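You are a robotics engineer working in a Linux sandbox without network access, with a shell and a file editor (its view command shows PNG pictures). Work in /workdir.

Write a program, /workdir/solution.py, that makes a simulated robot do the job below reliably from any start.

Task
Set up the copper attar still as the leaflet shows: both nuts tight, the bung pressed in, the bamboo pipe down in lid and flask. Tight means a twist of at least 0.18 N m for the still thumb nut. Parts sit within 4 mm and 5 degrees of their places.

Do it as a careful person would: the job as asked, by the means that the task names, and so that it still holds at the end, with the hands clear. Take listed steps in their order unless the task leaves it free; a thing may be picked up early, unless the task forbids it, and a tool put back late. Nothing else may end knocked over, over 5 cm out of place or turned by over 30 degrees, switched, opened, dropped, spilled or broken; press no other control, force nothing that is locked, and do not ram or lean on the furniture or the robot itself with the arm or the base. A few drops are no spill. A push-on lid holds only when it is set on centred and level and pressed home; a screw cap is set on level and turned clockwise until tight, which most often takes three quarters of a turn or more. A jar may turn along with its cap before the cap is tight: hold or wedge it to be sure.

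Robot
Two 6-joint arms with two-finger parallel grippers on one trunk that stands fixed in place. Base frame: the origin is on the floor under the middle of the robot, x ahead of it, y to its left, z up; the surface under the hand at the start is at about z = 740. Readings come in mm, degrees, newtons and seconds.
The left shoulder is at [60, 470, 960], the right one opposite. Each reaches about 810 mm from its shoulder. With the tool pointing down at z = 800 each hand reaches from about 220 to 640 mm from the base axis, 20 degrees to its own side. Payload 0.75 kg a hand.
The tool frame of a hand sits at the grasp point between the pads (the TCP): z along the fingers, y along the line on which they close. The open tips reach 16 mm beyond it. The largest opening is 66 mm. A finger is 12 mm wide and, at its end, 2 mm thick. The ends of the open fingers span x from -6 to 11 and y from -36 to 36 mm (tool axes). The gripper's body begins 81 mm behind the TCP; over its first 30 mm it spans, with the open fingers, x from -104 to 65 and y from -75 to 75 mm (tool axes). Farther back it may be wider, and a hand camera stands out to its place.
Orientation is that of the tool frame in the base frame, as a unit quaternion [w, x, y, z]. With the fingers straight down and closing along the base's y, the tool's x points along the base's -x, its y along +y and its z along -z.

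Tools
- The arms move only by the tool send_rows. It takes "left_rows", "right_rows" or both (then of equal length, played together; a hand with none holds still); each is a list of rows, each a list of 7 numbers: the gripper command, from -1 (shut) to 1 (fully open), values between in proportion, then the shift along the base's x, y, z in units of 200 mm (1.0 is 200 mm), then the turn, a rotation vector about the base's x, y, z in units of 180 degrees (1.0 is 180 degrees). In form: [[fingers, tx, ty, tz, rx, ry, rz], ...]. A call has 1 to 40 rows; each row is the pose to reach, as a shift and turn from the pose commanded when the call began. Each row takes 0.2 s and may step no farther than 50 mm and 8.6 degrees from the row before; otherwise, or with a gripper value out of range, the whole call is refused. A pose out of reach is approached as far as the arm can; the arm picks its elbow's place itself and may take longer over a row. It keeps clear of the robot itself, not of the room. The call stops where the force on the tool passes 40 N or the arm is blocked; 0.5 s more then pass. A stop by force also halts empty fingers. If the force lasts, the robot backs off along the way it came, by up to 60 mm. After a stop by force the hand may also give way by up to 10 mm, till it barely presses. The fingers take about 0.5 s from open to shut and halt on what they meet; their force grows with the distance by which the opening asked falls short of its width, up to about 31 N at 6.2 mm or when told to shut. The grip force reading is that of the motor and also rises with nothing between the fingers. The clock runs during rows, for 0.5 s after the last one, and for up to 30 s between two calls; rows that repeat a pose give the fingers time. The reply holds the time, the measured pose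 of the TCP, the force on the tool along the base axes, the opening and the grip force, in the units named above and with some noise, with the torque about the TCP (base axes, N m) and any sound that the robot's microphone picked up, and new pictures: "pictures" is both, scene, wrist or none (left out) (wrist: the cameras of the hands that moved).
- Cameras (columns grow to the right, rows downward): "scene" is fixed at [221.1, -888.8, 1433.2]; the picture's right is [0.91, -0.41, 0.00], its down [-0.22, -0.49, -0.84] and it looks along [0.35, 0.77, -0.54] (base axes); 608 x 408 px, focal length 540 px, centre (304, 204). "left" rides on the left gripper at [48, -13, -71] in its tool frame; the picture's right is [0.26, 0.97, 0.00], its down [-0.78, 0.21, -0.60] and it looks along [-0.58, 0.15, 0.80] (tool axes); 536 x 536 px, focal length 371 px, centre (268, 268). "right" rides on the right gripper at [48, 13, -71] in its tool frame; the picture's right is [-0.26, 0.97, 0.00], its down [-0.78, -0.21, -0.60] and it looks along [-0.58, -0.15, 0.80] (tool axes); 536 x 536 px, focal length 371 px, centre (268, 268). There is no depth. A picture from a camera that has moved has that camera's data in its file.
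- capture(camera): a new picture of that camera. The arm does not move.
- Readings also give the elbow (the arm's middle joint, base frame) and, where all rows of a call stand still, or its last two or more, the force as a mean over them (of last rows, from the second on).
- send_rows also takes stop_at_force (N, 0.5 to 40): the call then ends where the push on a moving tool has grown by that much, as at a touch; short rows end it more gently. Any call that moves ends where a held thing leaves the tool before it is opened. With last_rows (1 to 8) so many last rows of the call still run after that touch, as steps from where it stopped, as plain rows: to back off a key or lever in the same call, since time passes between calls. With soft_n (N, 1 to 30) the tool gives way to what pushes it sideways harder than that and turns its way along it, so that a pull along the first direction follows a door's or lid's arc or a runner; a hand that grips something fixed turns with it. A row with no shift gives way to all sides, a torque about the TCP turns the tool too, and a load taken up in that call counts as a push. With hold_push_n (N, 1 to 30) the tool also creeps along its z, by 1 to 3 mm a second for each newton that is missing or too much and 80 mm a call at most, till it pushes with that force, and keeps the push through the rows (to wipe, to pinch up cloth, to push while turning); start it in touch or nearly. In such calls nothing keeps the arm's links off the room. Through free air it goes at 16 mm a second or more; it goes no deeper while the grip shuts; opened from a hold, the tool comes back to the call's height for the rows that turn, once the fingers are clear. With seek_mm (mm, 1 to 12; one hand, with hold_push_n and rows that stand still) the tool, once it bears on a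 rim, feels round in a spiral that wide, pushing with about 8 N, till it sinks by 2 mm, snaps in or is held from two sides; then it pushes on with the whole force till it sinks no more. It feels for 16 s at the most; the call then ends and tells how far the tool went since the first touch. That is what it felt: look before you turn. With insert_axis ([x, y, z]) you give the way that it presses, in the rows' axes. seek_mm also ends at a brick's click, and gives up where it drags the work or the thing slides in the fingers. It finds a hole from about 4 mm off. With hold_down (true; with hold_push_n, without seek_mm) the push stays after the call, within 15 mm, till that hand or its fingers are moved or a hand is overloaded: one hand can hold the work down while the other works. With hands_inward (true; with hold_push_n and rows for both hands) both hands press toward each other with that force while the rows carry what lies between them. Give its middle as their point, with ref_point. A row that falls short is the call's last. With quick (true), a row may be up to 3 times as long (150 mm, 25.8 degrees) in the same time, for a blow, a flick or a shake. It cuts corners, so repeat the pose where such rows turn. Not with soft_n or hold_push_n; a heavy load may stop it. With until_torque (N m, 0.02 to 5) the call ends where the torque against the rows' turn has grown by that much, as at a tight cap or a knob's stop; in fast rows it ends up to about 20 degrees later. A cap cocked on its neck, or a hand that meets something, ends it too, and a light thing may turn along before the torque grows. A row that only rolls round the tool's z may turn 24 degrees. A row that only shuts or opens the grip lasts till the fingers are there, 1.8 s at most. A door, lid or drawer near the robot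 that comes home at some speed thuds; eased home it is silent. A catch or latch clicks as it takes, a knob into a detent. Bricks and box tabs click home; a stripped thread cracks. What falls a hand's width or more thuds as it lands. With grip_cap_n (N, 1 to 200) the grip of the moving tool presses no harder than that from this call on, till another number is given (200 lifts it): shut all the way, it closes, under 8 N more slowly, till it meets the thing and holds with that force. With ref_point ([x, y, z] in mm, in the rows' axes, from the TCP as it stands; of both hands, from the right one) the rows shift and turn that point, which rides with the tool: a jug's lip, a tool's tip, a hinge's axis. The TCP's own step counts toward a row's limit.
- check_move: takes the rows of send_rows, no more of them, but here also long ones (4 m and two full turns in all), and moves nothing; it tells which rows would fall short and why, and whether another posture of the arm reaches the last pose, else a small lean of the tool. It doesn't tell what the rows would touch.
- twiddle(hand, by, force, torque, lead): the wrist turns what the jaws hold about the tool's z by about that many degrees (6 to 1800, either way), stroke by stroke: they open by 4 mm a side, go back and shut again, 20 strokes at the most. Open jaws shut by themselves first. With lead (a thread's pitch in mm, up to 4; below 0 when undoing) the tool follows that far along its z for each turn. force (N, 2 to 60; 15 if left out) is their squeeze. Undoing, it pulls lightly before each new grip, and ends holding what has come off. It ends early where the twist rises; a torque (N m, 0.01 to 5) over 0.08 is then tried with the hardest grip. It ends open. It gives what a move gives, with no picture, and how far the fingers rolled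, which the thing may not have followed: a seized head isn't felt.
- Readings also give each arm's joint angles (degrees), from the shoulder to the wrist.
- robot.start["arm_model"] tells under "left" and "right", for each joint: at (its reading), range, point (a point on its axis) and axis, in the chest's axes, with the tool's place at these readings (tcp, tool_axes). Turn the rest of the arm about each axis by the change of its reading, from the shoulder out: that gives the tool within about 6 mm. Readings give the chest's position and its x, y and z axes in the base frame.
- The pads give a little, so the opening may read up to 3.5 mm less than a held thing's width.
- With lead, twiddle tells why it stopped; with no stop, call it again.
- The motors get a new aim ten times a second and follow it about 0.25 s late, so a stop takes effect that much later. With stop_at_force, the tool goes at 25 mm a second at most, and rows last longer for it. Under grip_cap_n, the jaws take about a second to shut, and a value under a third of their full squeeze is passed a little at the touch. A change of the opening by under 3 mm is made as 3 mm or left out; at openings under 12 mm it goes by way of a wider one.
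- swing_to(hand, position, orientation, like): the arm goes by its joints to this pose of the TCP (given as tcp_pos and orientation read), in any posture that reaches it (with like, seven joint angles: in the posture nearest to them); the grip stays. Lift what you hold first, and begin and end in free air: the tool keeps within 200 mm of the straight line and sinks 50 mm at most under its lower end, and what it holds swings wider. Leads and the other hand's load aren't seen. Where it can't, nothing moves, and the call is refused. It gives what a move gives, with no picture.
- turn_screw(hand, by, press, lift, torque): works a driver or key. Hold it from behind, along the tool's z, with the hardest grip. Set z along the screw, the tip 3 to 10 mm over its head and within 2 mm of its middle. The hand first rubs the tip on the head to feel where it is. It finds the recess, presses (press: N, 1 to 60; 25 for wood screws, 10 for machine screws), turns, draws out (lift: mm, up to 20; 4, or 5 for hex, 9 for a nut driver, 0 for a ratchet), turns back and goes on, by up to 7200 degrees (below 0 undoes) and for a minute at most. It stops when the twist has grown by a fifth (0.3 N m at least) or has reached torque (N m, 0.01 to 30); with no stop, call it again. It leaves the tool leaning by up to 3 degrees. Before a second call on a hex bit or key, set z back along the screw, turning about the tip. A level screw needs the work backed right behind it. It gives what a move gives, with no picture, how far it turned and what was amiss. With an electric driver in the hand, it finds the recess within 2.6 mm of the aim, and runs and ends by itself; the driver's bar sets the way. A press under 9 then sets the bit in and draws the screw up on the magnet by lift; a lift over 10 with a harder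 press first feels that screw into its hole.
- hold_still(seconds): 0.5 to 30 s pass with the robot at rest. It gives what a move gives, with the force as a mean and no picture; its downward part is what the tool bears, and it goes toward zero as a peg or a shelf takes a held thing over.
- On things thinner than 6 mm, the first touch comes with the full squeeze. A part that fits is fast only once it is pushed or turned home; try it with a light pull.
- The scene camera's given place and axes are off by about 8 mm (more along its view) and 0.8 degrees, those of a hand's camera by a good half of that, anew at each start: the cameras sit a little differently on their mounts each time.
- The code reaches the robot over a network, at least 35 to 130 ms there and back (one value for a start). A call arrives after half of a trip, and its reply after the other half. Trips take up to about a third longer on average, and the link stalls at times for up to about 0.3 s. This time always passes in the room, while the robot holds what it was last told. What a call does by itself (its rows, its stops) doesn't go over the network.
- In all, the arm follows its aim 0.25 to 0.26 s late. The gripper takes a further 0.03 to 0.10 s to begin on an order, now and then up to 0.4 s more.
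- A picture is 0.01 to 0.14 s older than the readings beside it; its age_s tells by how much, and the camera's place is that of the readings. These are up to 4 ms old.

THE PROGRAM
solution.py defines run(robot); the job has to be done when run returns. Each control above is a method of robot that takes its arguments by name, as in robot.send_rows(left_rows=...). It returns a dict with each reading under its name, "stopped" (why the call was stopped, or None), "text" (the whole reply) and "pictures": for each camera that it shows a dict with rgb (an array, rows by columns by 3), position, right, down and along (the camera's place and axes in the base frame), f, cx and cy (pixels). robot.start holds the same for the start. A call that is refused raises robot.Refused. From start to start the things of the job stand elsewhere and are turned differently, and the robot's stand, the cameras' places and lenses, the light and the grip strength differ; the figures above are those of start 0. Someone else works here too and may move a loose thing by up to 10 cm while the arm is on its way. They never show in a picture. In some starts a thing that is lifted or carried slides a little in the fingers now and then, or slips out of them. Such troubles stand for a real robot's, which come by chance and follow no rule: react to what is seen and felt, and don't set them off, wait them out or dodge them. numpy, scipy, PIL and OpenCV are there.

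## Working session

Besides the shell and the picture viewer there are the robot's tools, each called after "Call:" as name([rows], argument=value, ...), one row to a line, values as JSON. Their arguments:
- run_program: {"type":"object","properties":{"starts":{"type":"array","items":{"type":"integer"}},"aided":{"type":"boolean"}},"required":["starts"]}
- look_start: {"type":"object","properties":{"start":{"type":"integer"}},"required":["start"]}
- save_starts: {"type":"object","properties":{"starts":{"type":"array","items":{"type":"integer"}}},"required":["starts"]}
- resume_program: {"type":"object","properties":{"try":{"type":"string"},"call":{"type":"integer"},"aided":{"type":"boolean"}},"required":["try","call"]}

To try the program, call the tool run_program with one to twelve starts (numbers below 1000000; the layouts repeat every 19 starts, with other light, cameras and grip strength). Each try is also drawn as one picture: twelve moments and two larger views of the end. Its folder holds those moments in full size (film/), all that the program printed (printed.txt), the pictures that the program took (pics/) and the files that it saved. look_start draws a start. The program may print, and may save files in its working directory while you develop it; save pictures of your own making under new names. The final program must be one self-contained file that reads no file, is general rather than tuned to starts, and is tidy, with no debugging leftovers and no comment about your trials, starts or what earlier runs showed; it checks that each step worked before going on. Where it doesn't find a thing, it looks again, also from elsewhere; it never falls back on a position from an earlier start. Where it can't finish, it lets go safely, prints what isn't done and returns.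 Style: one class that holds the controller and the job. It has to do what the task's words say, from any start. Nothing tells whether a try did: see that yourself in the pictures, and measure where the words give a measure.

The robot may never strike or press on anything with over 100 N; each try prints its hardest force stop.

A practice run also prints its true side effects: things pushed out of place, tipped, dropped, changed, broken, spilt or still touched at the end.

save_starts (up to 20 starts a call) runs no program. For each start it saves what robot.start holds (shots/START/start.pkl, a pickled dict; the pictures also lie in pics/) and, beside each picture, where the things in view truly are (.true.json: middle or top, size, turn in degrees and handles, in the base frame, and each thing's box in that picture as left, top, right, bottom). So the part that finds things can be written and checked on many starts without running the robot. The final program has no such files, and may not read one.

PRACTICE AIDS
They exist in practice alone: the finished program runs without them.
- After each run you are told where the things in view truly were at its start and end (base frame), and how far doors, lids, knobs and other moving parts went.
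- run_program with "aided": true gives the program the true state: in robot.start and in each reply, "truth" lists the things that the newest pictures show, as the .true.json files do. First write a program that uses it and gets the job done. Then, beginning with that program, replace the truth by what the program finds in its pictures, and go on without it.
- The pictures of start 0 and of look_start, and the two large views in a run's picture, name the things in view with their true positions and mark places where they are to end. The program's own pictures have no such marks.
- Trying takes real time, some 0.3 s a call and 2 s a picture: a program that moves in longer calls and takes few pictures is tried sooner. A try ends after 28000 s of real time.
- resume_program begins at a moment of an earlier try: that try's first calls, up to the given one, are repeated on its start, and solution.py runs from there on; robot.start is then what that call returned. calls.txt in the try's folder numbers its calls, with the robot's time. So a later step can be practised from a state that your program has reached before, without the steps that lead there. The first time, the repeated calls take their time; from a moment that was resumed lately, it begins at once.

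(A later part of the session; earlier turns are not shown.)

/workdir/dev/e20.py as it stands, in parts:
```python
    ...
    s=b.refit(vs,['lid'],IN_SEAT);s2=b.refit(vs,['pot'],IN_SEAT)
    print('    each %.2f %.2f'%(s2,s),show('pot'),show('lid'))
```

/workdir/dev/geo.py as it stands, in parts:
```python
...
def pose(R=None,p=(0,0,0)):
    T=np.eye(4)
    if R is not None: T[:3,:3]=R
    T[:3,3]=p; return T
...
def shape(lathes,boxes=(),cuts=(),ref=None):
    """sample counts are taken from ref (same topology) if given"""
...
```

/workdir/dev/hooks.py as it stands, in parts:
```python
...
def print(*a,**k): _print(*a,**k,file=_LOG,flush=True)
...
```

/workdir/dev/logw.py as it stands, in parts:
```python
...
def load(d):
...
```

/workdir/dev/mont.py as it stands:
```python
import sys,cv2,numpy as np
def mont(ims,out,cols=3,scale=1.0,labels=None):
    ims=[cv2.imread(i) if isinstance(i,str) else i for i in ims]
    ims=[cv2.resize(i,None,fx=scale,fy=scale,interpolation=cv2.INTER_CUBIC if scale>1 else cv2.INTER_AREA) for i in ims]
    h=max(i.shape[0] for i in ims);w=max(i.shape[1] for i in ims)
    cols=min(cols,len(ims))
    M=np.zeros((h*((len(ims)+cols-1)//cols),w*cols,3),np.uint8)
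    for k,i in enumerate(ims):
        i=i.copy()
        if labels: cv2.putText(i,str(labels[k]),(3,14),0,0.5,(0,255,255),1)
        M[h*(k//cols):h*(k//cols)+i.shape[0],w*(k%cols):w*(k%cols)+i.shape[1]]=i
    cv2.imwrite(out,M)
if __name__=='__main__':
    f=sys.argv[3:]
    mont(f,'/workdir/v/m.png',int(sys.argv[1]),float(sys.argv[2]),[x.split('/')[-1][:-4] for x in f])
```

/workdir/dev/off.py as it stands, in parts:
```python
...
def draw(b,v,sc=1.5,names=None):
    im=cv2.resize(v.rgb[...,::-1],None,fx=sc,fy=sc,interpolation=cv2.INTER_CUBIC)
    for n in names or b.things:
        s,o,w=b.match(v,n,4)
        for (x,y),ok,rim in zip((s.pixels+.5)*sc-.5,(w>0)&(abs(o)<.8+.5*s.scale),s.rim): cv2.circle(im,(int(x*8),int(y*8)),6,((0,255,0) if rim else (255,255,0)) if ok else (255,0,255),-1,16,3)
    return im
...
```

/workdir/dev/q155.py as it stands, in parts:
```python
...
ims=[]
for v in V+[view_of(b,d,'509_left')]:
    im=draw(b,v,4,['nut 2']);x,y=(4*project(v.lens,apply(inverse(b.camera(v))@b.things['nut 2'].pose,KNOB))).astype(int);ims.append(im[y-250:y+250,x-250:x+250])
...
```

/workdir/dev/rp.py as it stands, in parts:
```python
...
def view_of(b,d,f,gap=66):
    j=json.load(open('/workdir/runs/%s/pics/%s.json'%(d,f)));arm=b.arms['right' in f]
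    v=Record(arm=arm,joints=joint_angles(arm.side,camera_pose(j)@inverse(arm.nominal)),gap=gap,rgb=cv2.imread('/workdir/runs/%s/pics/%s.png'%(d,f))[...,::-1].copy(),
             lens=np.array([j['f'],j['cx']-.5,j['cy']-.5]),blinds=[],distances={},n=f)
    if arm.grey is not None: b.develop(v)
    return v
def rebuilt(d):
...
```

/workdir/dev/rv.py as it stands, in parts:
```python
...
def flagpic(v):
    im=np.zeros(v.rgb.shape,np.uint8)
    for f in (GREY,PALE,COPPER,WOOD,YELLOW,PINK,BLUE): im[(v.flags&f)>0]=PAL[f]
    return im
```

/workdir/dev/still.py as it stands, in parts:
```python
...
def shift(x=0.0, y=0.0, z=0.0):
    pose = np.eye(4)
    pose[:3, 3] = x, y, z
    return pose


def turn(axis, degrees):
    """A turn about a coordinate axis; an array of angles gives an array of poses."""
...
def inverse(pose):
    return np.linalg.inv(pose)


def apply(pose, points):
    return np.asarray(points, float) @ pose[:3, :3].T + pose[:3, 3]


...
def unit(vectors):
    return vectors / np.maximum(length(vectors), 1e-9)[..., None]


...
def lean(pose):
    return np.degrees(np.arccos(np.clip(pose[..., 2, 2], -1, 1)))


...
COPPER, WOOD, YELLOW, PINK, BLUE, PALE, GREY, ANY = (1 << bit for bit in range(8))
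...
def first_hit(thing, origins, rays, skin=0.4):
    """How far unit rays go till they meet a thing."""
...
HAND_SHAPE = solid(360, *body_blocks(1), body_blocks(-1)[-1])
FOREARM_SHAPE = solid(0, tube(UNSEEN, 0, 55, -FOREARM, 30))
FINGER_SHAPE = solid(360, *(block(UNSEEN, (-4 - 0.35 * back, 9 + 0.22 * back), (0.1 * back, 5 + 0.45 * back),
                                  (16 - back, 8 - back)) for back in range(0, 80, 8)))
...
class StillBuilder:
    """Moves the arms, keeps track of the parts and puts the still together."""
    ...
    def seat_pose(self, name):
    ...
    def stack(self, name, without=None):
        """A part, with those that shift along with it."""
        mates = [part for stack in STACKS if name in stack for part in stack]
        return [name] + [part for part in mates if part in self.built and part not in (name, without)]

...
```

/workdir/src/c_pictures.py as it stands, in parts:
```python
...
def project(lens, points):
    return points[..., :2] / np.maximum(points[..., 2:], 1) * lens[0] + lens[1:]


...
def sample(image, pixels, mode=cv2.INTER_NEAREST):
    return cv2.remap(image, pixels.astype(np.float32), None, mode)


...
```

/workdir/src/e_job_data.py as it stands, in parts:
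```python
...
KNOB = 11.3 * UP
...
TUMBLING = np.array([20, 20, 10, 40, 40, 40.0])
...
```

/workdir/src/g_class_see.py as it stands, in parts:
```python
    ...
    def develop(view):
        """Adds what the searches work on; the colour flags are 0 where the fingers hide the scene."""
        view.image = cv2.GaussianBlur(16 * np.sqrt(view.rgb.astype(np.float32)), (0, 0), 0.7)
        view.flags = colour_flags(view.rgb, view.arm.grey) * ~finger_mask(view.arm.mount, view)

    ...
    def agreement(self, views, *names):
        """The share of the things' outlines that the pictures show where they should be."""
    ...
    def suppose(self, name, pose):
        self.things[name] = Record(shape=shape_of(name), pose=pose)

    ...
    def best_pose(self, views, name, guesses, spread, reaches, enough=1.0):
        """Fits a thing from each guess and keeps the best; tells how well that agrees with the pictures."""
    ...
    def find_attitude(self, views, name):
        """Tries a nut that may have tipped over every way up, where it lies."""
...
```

View /workdir/v/m.png

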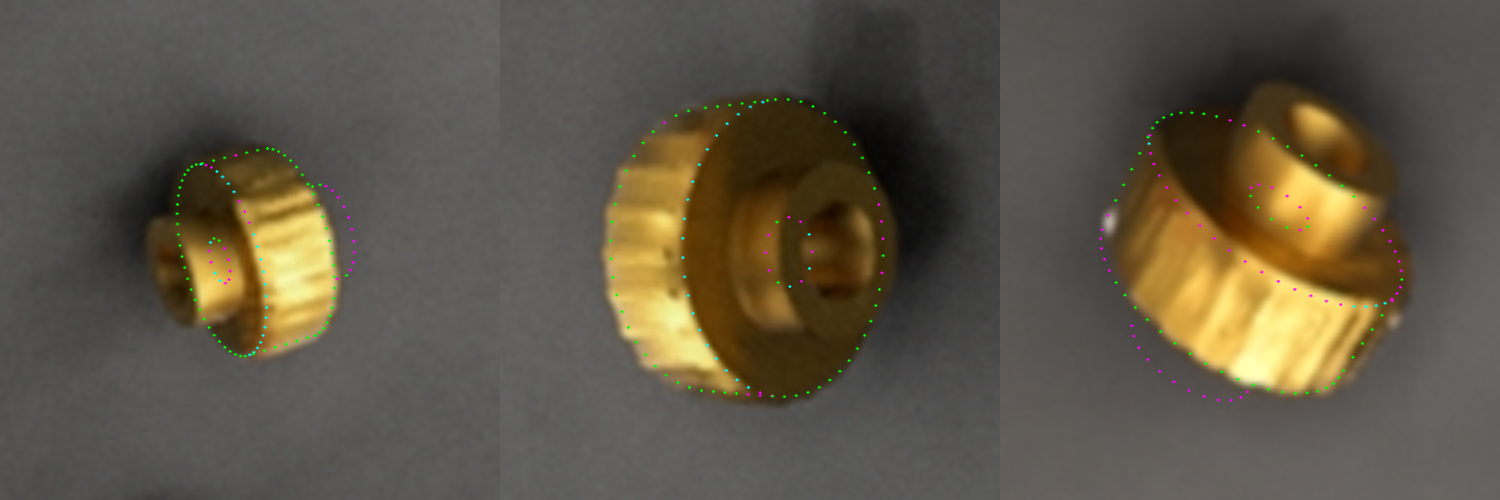

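```bash
cd /workdir/dev; cat > q155b.py <<'E'
from rp import *
def miscolouring(self, views, name):
    thing, wrong, area = self.things[name], 0, 1
    steps = np.linspace(-1.2, 1.2, 45) * thing.shape.radius
    screen = np.stack(np.meshgrid(steps, steps, 0), axis=-1).reshape(-1, 3)
    for view in views:
        camera = self.camera(view)
        points = screen + apply(inverse(camera) @ thing.pose, thing.shape.middle)
        flags = sample(view.flags, project(view.lens, points)[None])[0]
        rays = unit(points) @ camera[:3, :3].T
        eyes = np.broadcast_to(camera[:3, 3], rays.shape)
        inside = np.isfinite(first_hit(thing, eyes, rays))
        alone = flags > 0
        for other in (*self.things.values(), *view.blinds):
            if other is not thing:
                alone &= np.isinf(first_hit(other, eyes, rays))
        wrong += (inside != (flags & (YELLOW | WOOD) > 0))[alone].sum()
        area += inside.sum()
    return wrong / area
if __name__=='__main__':
    d='057_start155';b=rebuilt(d)
    for n in ('burner','pot','sieve','basket','ring','lid','nut 1'): b.suppose(n,b.seat_pose(n));b.built.append(n)
    V=[view_of(b,d,f) for f in('500_right','503_right')]
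    A=b.credibility
    def cred(v,n):
        c=A(v,n);P=b.things[n].pose;print('  agree %.2f cred %.2f mis %.3f'%(b.agreement(v,n),c,miscolouring(b,v,n)),np.round(apply(P,KNOB),1),np.round(P[:3,2],2));return c
    b.credibility=cred
    print(b.find_attitude(V,'nut 2'))
E
time python3 q155b.py; cat rv.py | head -30
```

```text
  agree 0.65 cred 1.00 mis 0.144 [377.8 207.9 751.6] [-0.13 -0.04  0.99]
  agree 0.64 cred 0.55 mis 0.122 [377.9 207.7 752.4] [ 0.05  0.08 -1.  ]
  agree 0.56 cred 1.00 mis 0.457 [376.9 207.6 750.4] [0.67 0.01 0.74]
  agree 0.59 cred 1.00 mis 0.535 [377.2 207.6 750.8] [0.48 0.63 0.61]
  agree 0.56 cred 1.00 mis 0.390 [377.4 207.6 751.5] [-0.06  0.78  0.62]
  agree 0.66 cred 1.00 mis 0.348 [378.4 207.7 751.4] [-0.48  0.56  0.68]
  agree 0.65 cred 1.00 mis 0.159 [378.5 208.3 751.3] [-0.62 -0.06  0.78]
  agree 0.71 cred 1.00 mis 0.101 [377.6 208.5 751.8] [-0.44 -0.61  0.66]
  agree 0.74 cred 1.00 mis 0.136 [377.7 207.2 752.7] [ 0.02 -0.75  0.66]
  agree 0.62 cred 1.00 mis 0.233 [377.9 208.4 751.8] [ 0.5  -0.61  0.62]
  agree 0.65 cred 1.00 mis 0.398 [376.7 208.3 751.7] [1.   0.   0.01]
  agree 0.79 cred 1.00 mis 0.107 [377.4 208.3 751.5] [ 0.31  0.95 -0.01]
  agree 0.75 cred 1.00 mis 0.137 [378.1 209.6 750.6] [ 0.07  1.   -0.07]
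  agree 0.71 cred 1.00 mis 0.215 [378.  208.3 751.8] [-0.68  0.73 -0.09]
  agree 0.52 cred 1.00 mis 0.375 [377.7 208.4 751. ] [-1.   -0.08 -0.03]
  agree 0.57 cred 1.00 mis 0.181 [377.7 208.  752. ] [-0.59 -0.8  -0.07]
  agree 0.80 cred 1.00 mis 0.181 [377.8 208.3 751.8] [-0.24 -0.97 -0.03]
  agree 0.64 cred 1.00 mis 0.211 [377.5 207.6 752.8] [ 0.64 -0.76  0.02]
0.7977011494252872
"views of a run between two calls, with the state saved under a tag"
from off import *
def views_of(d,tag,lo,hi):
    d='/workdir/runs/'+d;L=load(d);b=StillBuilder(Record(start=L[0][3]));s=pickle.load(open(d+'/state_%s.pkl'%tag,'rb'))
    for a,x in zip(b.arms,s['arms']): vars(a).update(x)
    for k,p in s['things'].items(): b.suppose(k,p)
    vars(b).update(s['rest']);views=[]
    if not b.outlying.any(): b.outlying=distance_from([Record(shape=shape_of(n),pose=p) for n,p in pickle.load(open(d+'/state_insta_burner.pkl','rb'))['things'].items() if n!='leaflet'])
    for n,name,kw,r in L:
        if n>hi: break
        if name=='capture':
            if n>=lo:
                b.robot=Record(capture=lambda **k:r);v=b.photograph(b.arms[kw['camera']=='right']);v.n=n;views.append(v)
        elif 'left_tcp_pos' in r: b.reply=r
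    return b,views
PAL={COPPER:(0,80,255),WOOD:(30,120,160),YELLOW:(0,255,255),PINK:(200,80,255),BLUE:(255,0,0),PALE:(255,255,255),GREY:(90,90,90)}
def flagpic(v):
    im=np.zeros(v.rgb.shape,np.uint8)
    for f in (GREY,PALE,COPPER,WOOD,YELLOW,PINK,BLUE): im[(v.flags&f)>0]=PAL[f]
    return im
real	0m1.396s
user	0m1.503s
sys	0m0.056s
```

```bash
cd /workdir/dev; cat > q155c.py <<'E'
from q155b import *
from rv import flagpic
d='057_start155';b=rebuilt(d)
for n in ('burner','pot','sieve','basket','ring','lid','nut 1'): b.suppose(n,b.seat_pose(n));b.built.append(n)
V=[view_of(b,d,f) for f in('500_right','503_right')]
ims=[]
for yaw,tilt in((45,95),(225,47)):
  print(b.best_pose(V,'nut 2',[shift(377.8,208,751.8)@turn(Z,yaw)@turn(Y,tilt)@shift(*-KNOB)],TUMBLING,(12,7,5,3)),np.round(b.things['nut 2'].pose[:3,2],2))
  for v in V:
    print(np.round(b.camera(v)[:3,3]-(378,208,752)))
    for rgb in (v.rgb,flagpic(v)[...,::-1]):
        w=Record(**{**vars(v),'rgb':rgb})
        im=draw(b,w,4,['nut 2']);x,y=(4*project(v.lens,apply(inverse(b.camera(v))@b.things['nut 2'].pose,KNOB))).astype(int);ims.append(im[y-200:y+200,x-200:x+200])
mont(ims,'../v/m.png',4)
E
python3 q155c.py
```

```text
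0.6792738275340393 [ 0.5   0.87 -0.02]
[-141.  -47.  115.]
[   1. -107.   89.]
0.7149968886123211 [-0.45 -0.62  0.64]
[-141.  -47.  115.]
[   1. -107.   89.]
```

View /workdir/v/m.png

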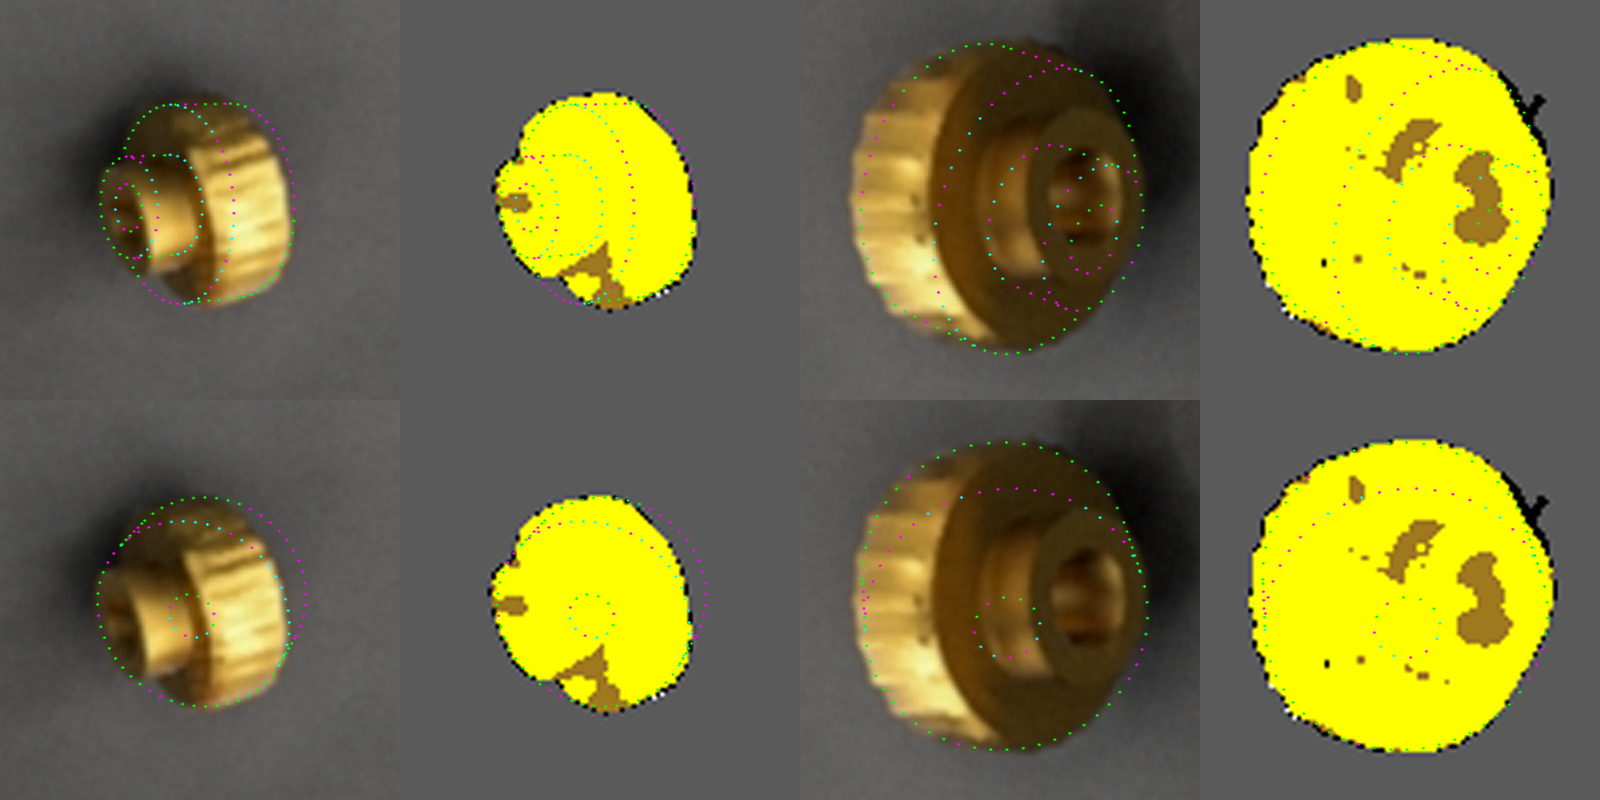

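```bash
cd /workdir/dev; cat > q155d.py <<'E'
from q155b import *
d='057_start155';b=rebuilt(d)
for n in ('burner','pot','sieve','basket','ring','lid','nut 1'): b.suppose(n,b.seat_pose(n));b.built.append(n)
V=[view_of(b,d,f) for f in('500_right','503_right')]
for reaches in ((12,7,5,3),(7,5,3,3),(5,4,3,3,3,3)):
 print(reaches)
 for yaw in range(45,110,10):
  s=b.best_pose(V,'nut 2',[shift(377.8,208,751.8)@turn(Z,yaw)@turn(Y,92)@shift(*-KNOB)],TUMBLING,reaches)
  print(yaw,'%.2f %.3f'%(s,miscolouring(b,V,'nut 2')),np.round(b.things['nut 2'].pose[:3,2],2),np.round(apply(b.things['nut 2'].pose,KNOB),1))
E
python3 q155d.py; cd ..; grep -h "close#.*nut" -A2 runs/05[2356]_*/dev.txt | grep -o "nut . \(True\|False\) [0-9.]*\|plan nut.*lean [0-9]*" | sed 's/plan.*lean/lean/' | tr '\n' ' ' | sed 's/nut/\nnut/g' | sort -k4 | awk '{printf "%s/%s  ", $4,$6}'
```

```text
(12, 7, 5, 3)
45 0.59 0.130 [0.59 0.81 0.01] [377.4 207.5 752.1]
55 0.74 0.103 [ 0.45  0.89 -0.02] [377.4 207.7 752. ]
65 0.81 0.102 [ 0.27  0.96 -0.02] [377.6 208.2 751.5]
75 0.79 0.102 [ 0.25  0.97 -0.02] [377.7 208.2 751.5]
85 0.78 0.116 [ 0.22  0.97 -0.01] [377.9 208.3 751.3]
95 0.66 0.192 [ 0.02  1.   -0.03] [378.2 210.1 749.5]
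105 0.63 0.268 [-0.32  0.94 -0.09] [377.7 207.4 752.6]
(7, 5, 3, 3)
45 0.62 0.127 [ 0.57  0.82 -0.01] [377.2 207.4 752.3]
55 0.72 0.103 [ 0.44  0.9  -0.02] [377.4 207.7 752. ]
65 0.81 0.099 [ 0.26  0.96 -0.02] [377.6 208.2 751.5]
75 0.79 0.102 [ 0.25  0.97 -0.01] [377.7 208.2 751.4]
85 0.80 0.102 [ 0.23  0.97 -0.02] [377.8 208.3 751.4]
95 0.70 0.131 [ 0.03  1.   -0.08] [378.  208.2 751.8]
105 0.68 0.262 [-0.24  0.97 -0.02] [377.6 208.5 751.7]
(5, 4, 3, 3, 3, 3)
45 0.62 0.127 [ 0.62  0.78 -0.04] [377.4 207.6 752.1]
55 0.71 0.106 [ 0.42  0.91 -0.02] [377.3 207.9 751.9]
65 0.80 0.099 [ 0.26  0.97 -0.01] [377.6 208.2 751.5]
75 0.77 0.104 [ 0.25  0.97 -0.01] [377.7 208.2 751.4]
85 0.79 0.105 [ 0.24  0.97 -0.  ] [377.7 208.2 751.4]
95 0.72 0.129 [ 0.01  0.99 -0.11] [377.9 208.  752. ]
105 0.62 0.286 [-0.27  0.96  0.02] [377.5 208.1 752. ]
/  /  /  /  /  /  /  /  0.00/  0.02/  0.03/  0.15/  0.41/52  0.44/  0.47/  0.47/90  0.48/  0.49/56  0.50/43  0.50/91  0.52/91  0.53/47  0.57/52  0.59/45  0.61/47  0.63/47  0.66/50  0.67/0  0.67/52  0.70/178  0.71/0  0.79/0  0.79/0  0.80/0  0.81/0  0.85/0  0.87/0  0.87/0  0.88/0  0.89/0  0.89/0  0.91/0  0.92/0  0.93/0  0.93/0  0.93/0  0.94/0  0.94/0  0.94/0  0.94/0  0.94/0  0.94/0  0.94/0  0.94/0  0.94/0  0.94/0  0.94/0  0.94/0  0.94/0  0.94/0  0.95/0  0.95/0  0.95/0  0.95/0  0.95/0  0.95/0  0.95/0  0.95/0  0.95/0  0.95/0  0.95/0  0.95/0  0.95/0  0.96/0  0.96/0  0.96/0  0.96/0  0.96/0  0.96/0  0.96/0  0.96/0  0.96/0  0.96/0  0.96/0  0.96/0  0.96/0  0.96/0  0.96/0  0.96/0  0.96/0  0.96/0  0.96/0  0.96/0  0.97/0  0.97/0  0.97/0  0.97/0  0.97/0  0.97/0  0.97/0  0.97/0  0.97/0  
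```

```bash
cd /workdir/dev; cat > nb.py <<'E'
"collects the close views of nuts"
from off import *
out=[]
for d in sorted(glob.glob('/workdir/runs/0[45]*_start*')):
    if not os.path.exists(d+'/views.pkl') or d<'/workdir/runs/044': continue
    f=open(d+'/views.pkl','rb');S=[]
    while True:
        try: S.append(pickle.load(f))
        except Exception: break
    pics=None
    for k,(tag,n,s,vs) in enumerate(S):
        if not tag.startswith('close nut'): continue
        name=tag[6:];more=[]
        for t in S[k+1:k+3]:
            if t[0]!='confirm '+name: break
            more+=t[3]
        if not more or name not in s['things']: continue
        if pics is None: pics={e[0]:e[3]['pictures'] for e in load(d) if e[1]=='capture'}
        try: out.append((d.split('/')[-1],n,name,s,[(c,a,q,gap,lens,bl,pics[c][a]['rgb']) for c,a,q,gap,lens,bl in vs+more]))
        except KeyError: pass
pickle.dump(out,open('/workdir/v/nuts.pkl','wb'));print(len(out),sum(lean(o[3]['things'][o[2]])>5 for o in out))
E
time python3 nb.py; ls -la ../v/nuts.pkl; df -h /workdir | tail -1
```

```text
/dev/vda        252G   14G   69G  17% /Traceback (most recent call last):
  File "/workdir/dev/nb.py", line 18, in <module>
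    if pics is None: pics={e[0]:e[3]['pictures'] for e in load(d) if e[1]=='capture'}
                                                          ~~~~^^^
  File "/workdir/dev/logw.py", line 24, in load
    with open(d+'/log.pkl','rb') as f:
         ~~~~^^^^^^^^^^^^^^^^^^^
FileNotFoundError: [Errno 2] No such file or directory: '/workdir/runs/047_start37/log.pkl'

real	0m1.091s
user	0m0.957s
sys	0m0.095s
ls: cannot access '../v/nuts.pkl': No such file or directory
```

```bash
cd /workdir/dev; sed -i "s|if not os.path.exists(d+'/views.pkl')|if not os.path.exists(d+'/log.pkl') or not os.path.exists(d+'/views.pkl')|" nb.py; time python3 nb.py; cat > nb2.py <<'E'
from q155b import *
def cases():
    for d,n,name,s,vs in pickle.load(open('/workdir/v/nuts.pkl','rb')):
        b=StillBuilder(Record(start={}))
        for a,x in zip(b.arms,s['arms']): vars(a).update(x)
        for k,p in s['things'].items(): b.suppose(k,p)
        b.built=s['rest']['built'];V=[]
        for c,a,q,gap,lens,bl,rgb in vs:
            v=Record(arm=b.arms[a=='right'],joints=q,gap=gap,lens=lens,rgb=rgb,n=c,distances={},blinds=[Record(shape=x,pose=p) for x,p in zip((FOREARM_SHAPE,HAND_SHAPE,FINGER_SHAPE,FINGER_SHAPE),bl)]);b.develop(v);V.append(v)
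        yield '%s#%d'%(d,n),b,name,V
    d='057_start155';b=rebuilt(d)
    for n in ('burner','pot','sieve','basket','ring','lid','nut 1'): b.suppose(n,b.seat_pose(n));b.built.append(n)
    yield d,b,'nut 2',[view_of(b,d,f,g) for f,g in(('500_right',66),('503_right',66),('509_left',66),('515_left',35))]
def crop(b,v,name,size=200):
    P=apply(inverse(b.camera(v))@b.things[name].pose,KNOB);sc=size/44/(v.lens[0]/P[2]);im=draw(b,v,sc,[name]);x,y=(sc*project(v.lens,P)).astype(int)
    return np.pad(im,((size,size),(size,size),(0,0)))[y+size//2:y+3*size//2,x+size//2:x+3*size//2]
if __name__=='__main__':
    ims=[];lab=[]
    for tag,b,name,V in cases():
        P=b.things[name].pose;a=b.agreement(V[:2],name)
        if lean(P)>5 or a<.82:
            print(tag,'%.2f %.2f'%(a,miscolouring(b,V[:2],name)),np.round(P[:3,2],2),np.round(apply(P,KNOB)));ims+=[crop(b,v,name) for v in V[:3]];lab+=[tag.replace('start',''),'%.2f'%a,'']
    mont(ims,'../v/m.png',9,1,lab)
E
python3 nb2.py
```

```text
125 16
049_start41#412 0.91 0.08 [ 0.22  0.97 -0.02] [377. 208. 753.]
049_start54#254 0.79 0.15 [-0.71  0.21  0.67] [241. 112. 752.]
049_start55#394 0.78 0.30 [0. 0. 1.] [ 262. -361.  751.]
052_start103#515 0.82 0.07 [-0.02  0.02 -1.  ] [512. 216. 745.]
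052_start103#550 0.85 0.09 [-0.48 -0.88 -0.01] [333. 235. 752.]
052_start110#384 0.92 0.07 [-0.69  0.18  0.7 ] [247. 107. 752.]
052_start72#587 0.74 0.11 [-0.66  0.16  0.73] [248. 108. 752.]
052_start96#282 0.88 0.11 [-0.    0.79  0.62] [354. 206. 752.]
053_start110#403 0.93 0.06 [-0.7   0.2   0.69] [247. 107. 752.]
053_start110#606 0.68 0.21 [0. 0. 1.] [401. -48. 750.]
053_start111#275 0.85 0.18 [-0.72  0.31  0.62] [242. 112. 753.]
053_start114#367 0.81 0.14 [0. 0. 1.] [ 388. -147.  750.]
053_start117#363 0.94 0.08 [ 0.22  0.98 -0.02] [377. 208. 753.]
053_start117#414 0.70 0.09 [-0.07  0.76  0.64] [449. 110. 894.]
053_start117#428 0.67 0.00 [-0.07  0.78  0.62] [450. 109. 893.]
053_start117#451 0.62 0.05 [-0.24  0.8   0.55] [458. 102. 895.]
053_start120#369 0.79 0.46 [0. 0. 1.] [ 244. -255.  751.]
053_start72#383 0.88 0.10 [-0.7   0.21  0.68] [248. 108. 752.]
055_start117#382 0.91 0.09 [ 0.23  0.97 -0.02] [377. 208. 753.]
056_start121#394 0.73 0.39 [0. 0. 1.] [328.  24. 751.]
056_start122#452 0.81 0.37 [0. 0. 1.] [391. 400. 751.]
056_start128#435 0.79 0.38 [0. 0. 1.] [325. 110. 751.]
056_start129#432 0.91 0.07 [-0.71  0.2   0.68] [247. 107. 751.]
057_start155 0.71 0.12 [0.21 0.98 0.01] [377. 208. 752.]
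real	0m31.098s
user	0m25.431s
sys	0m2.179s
```

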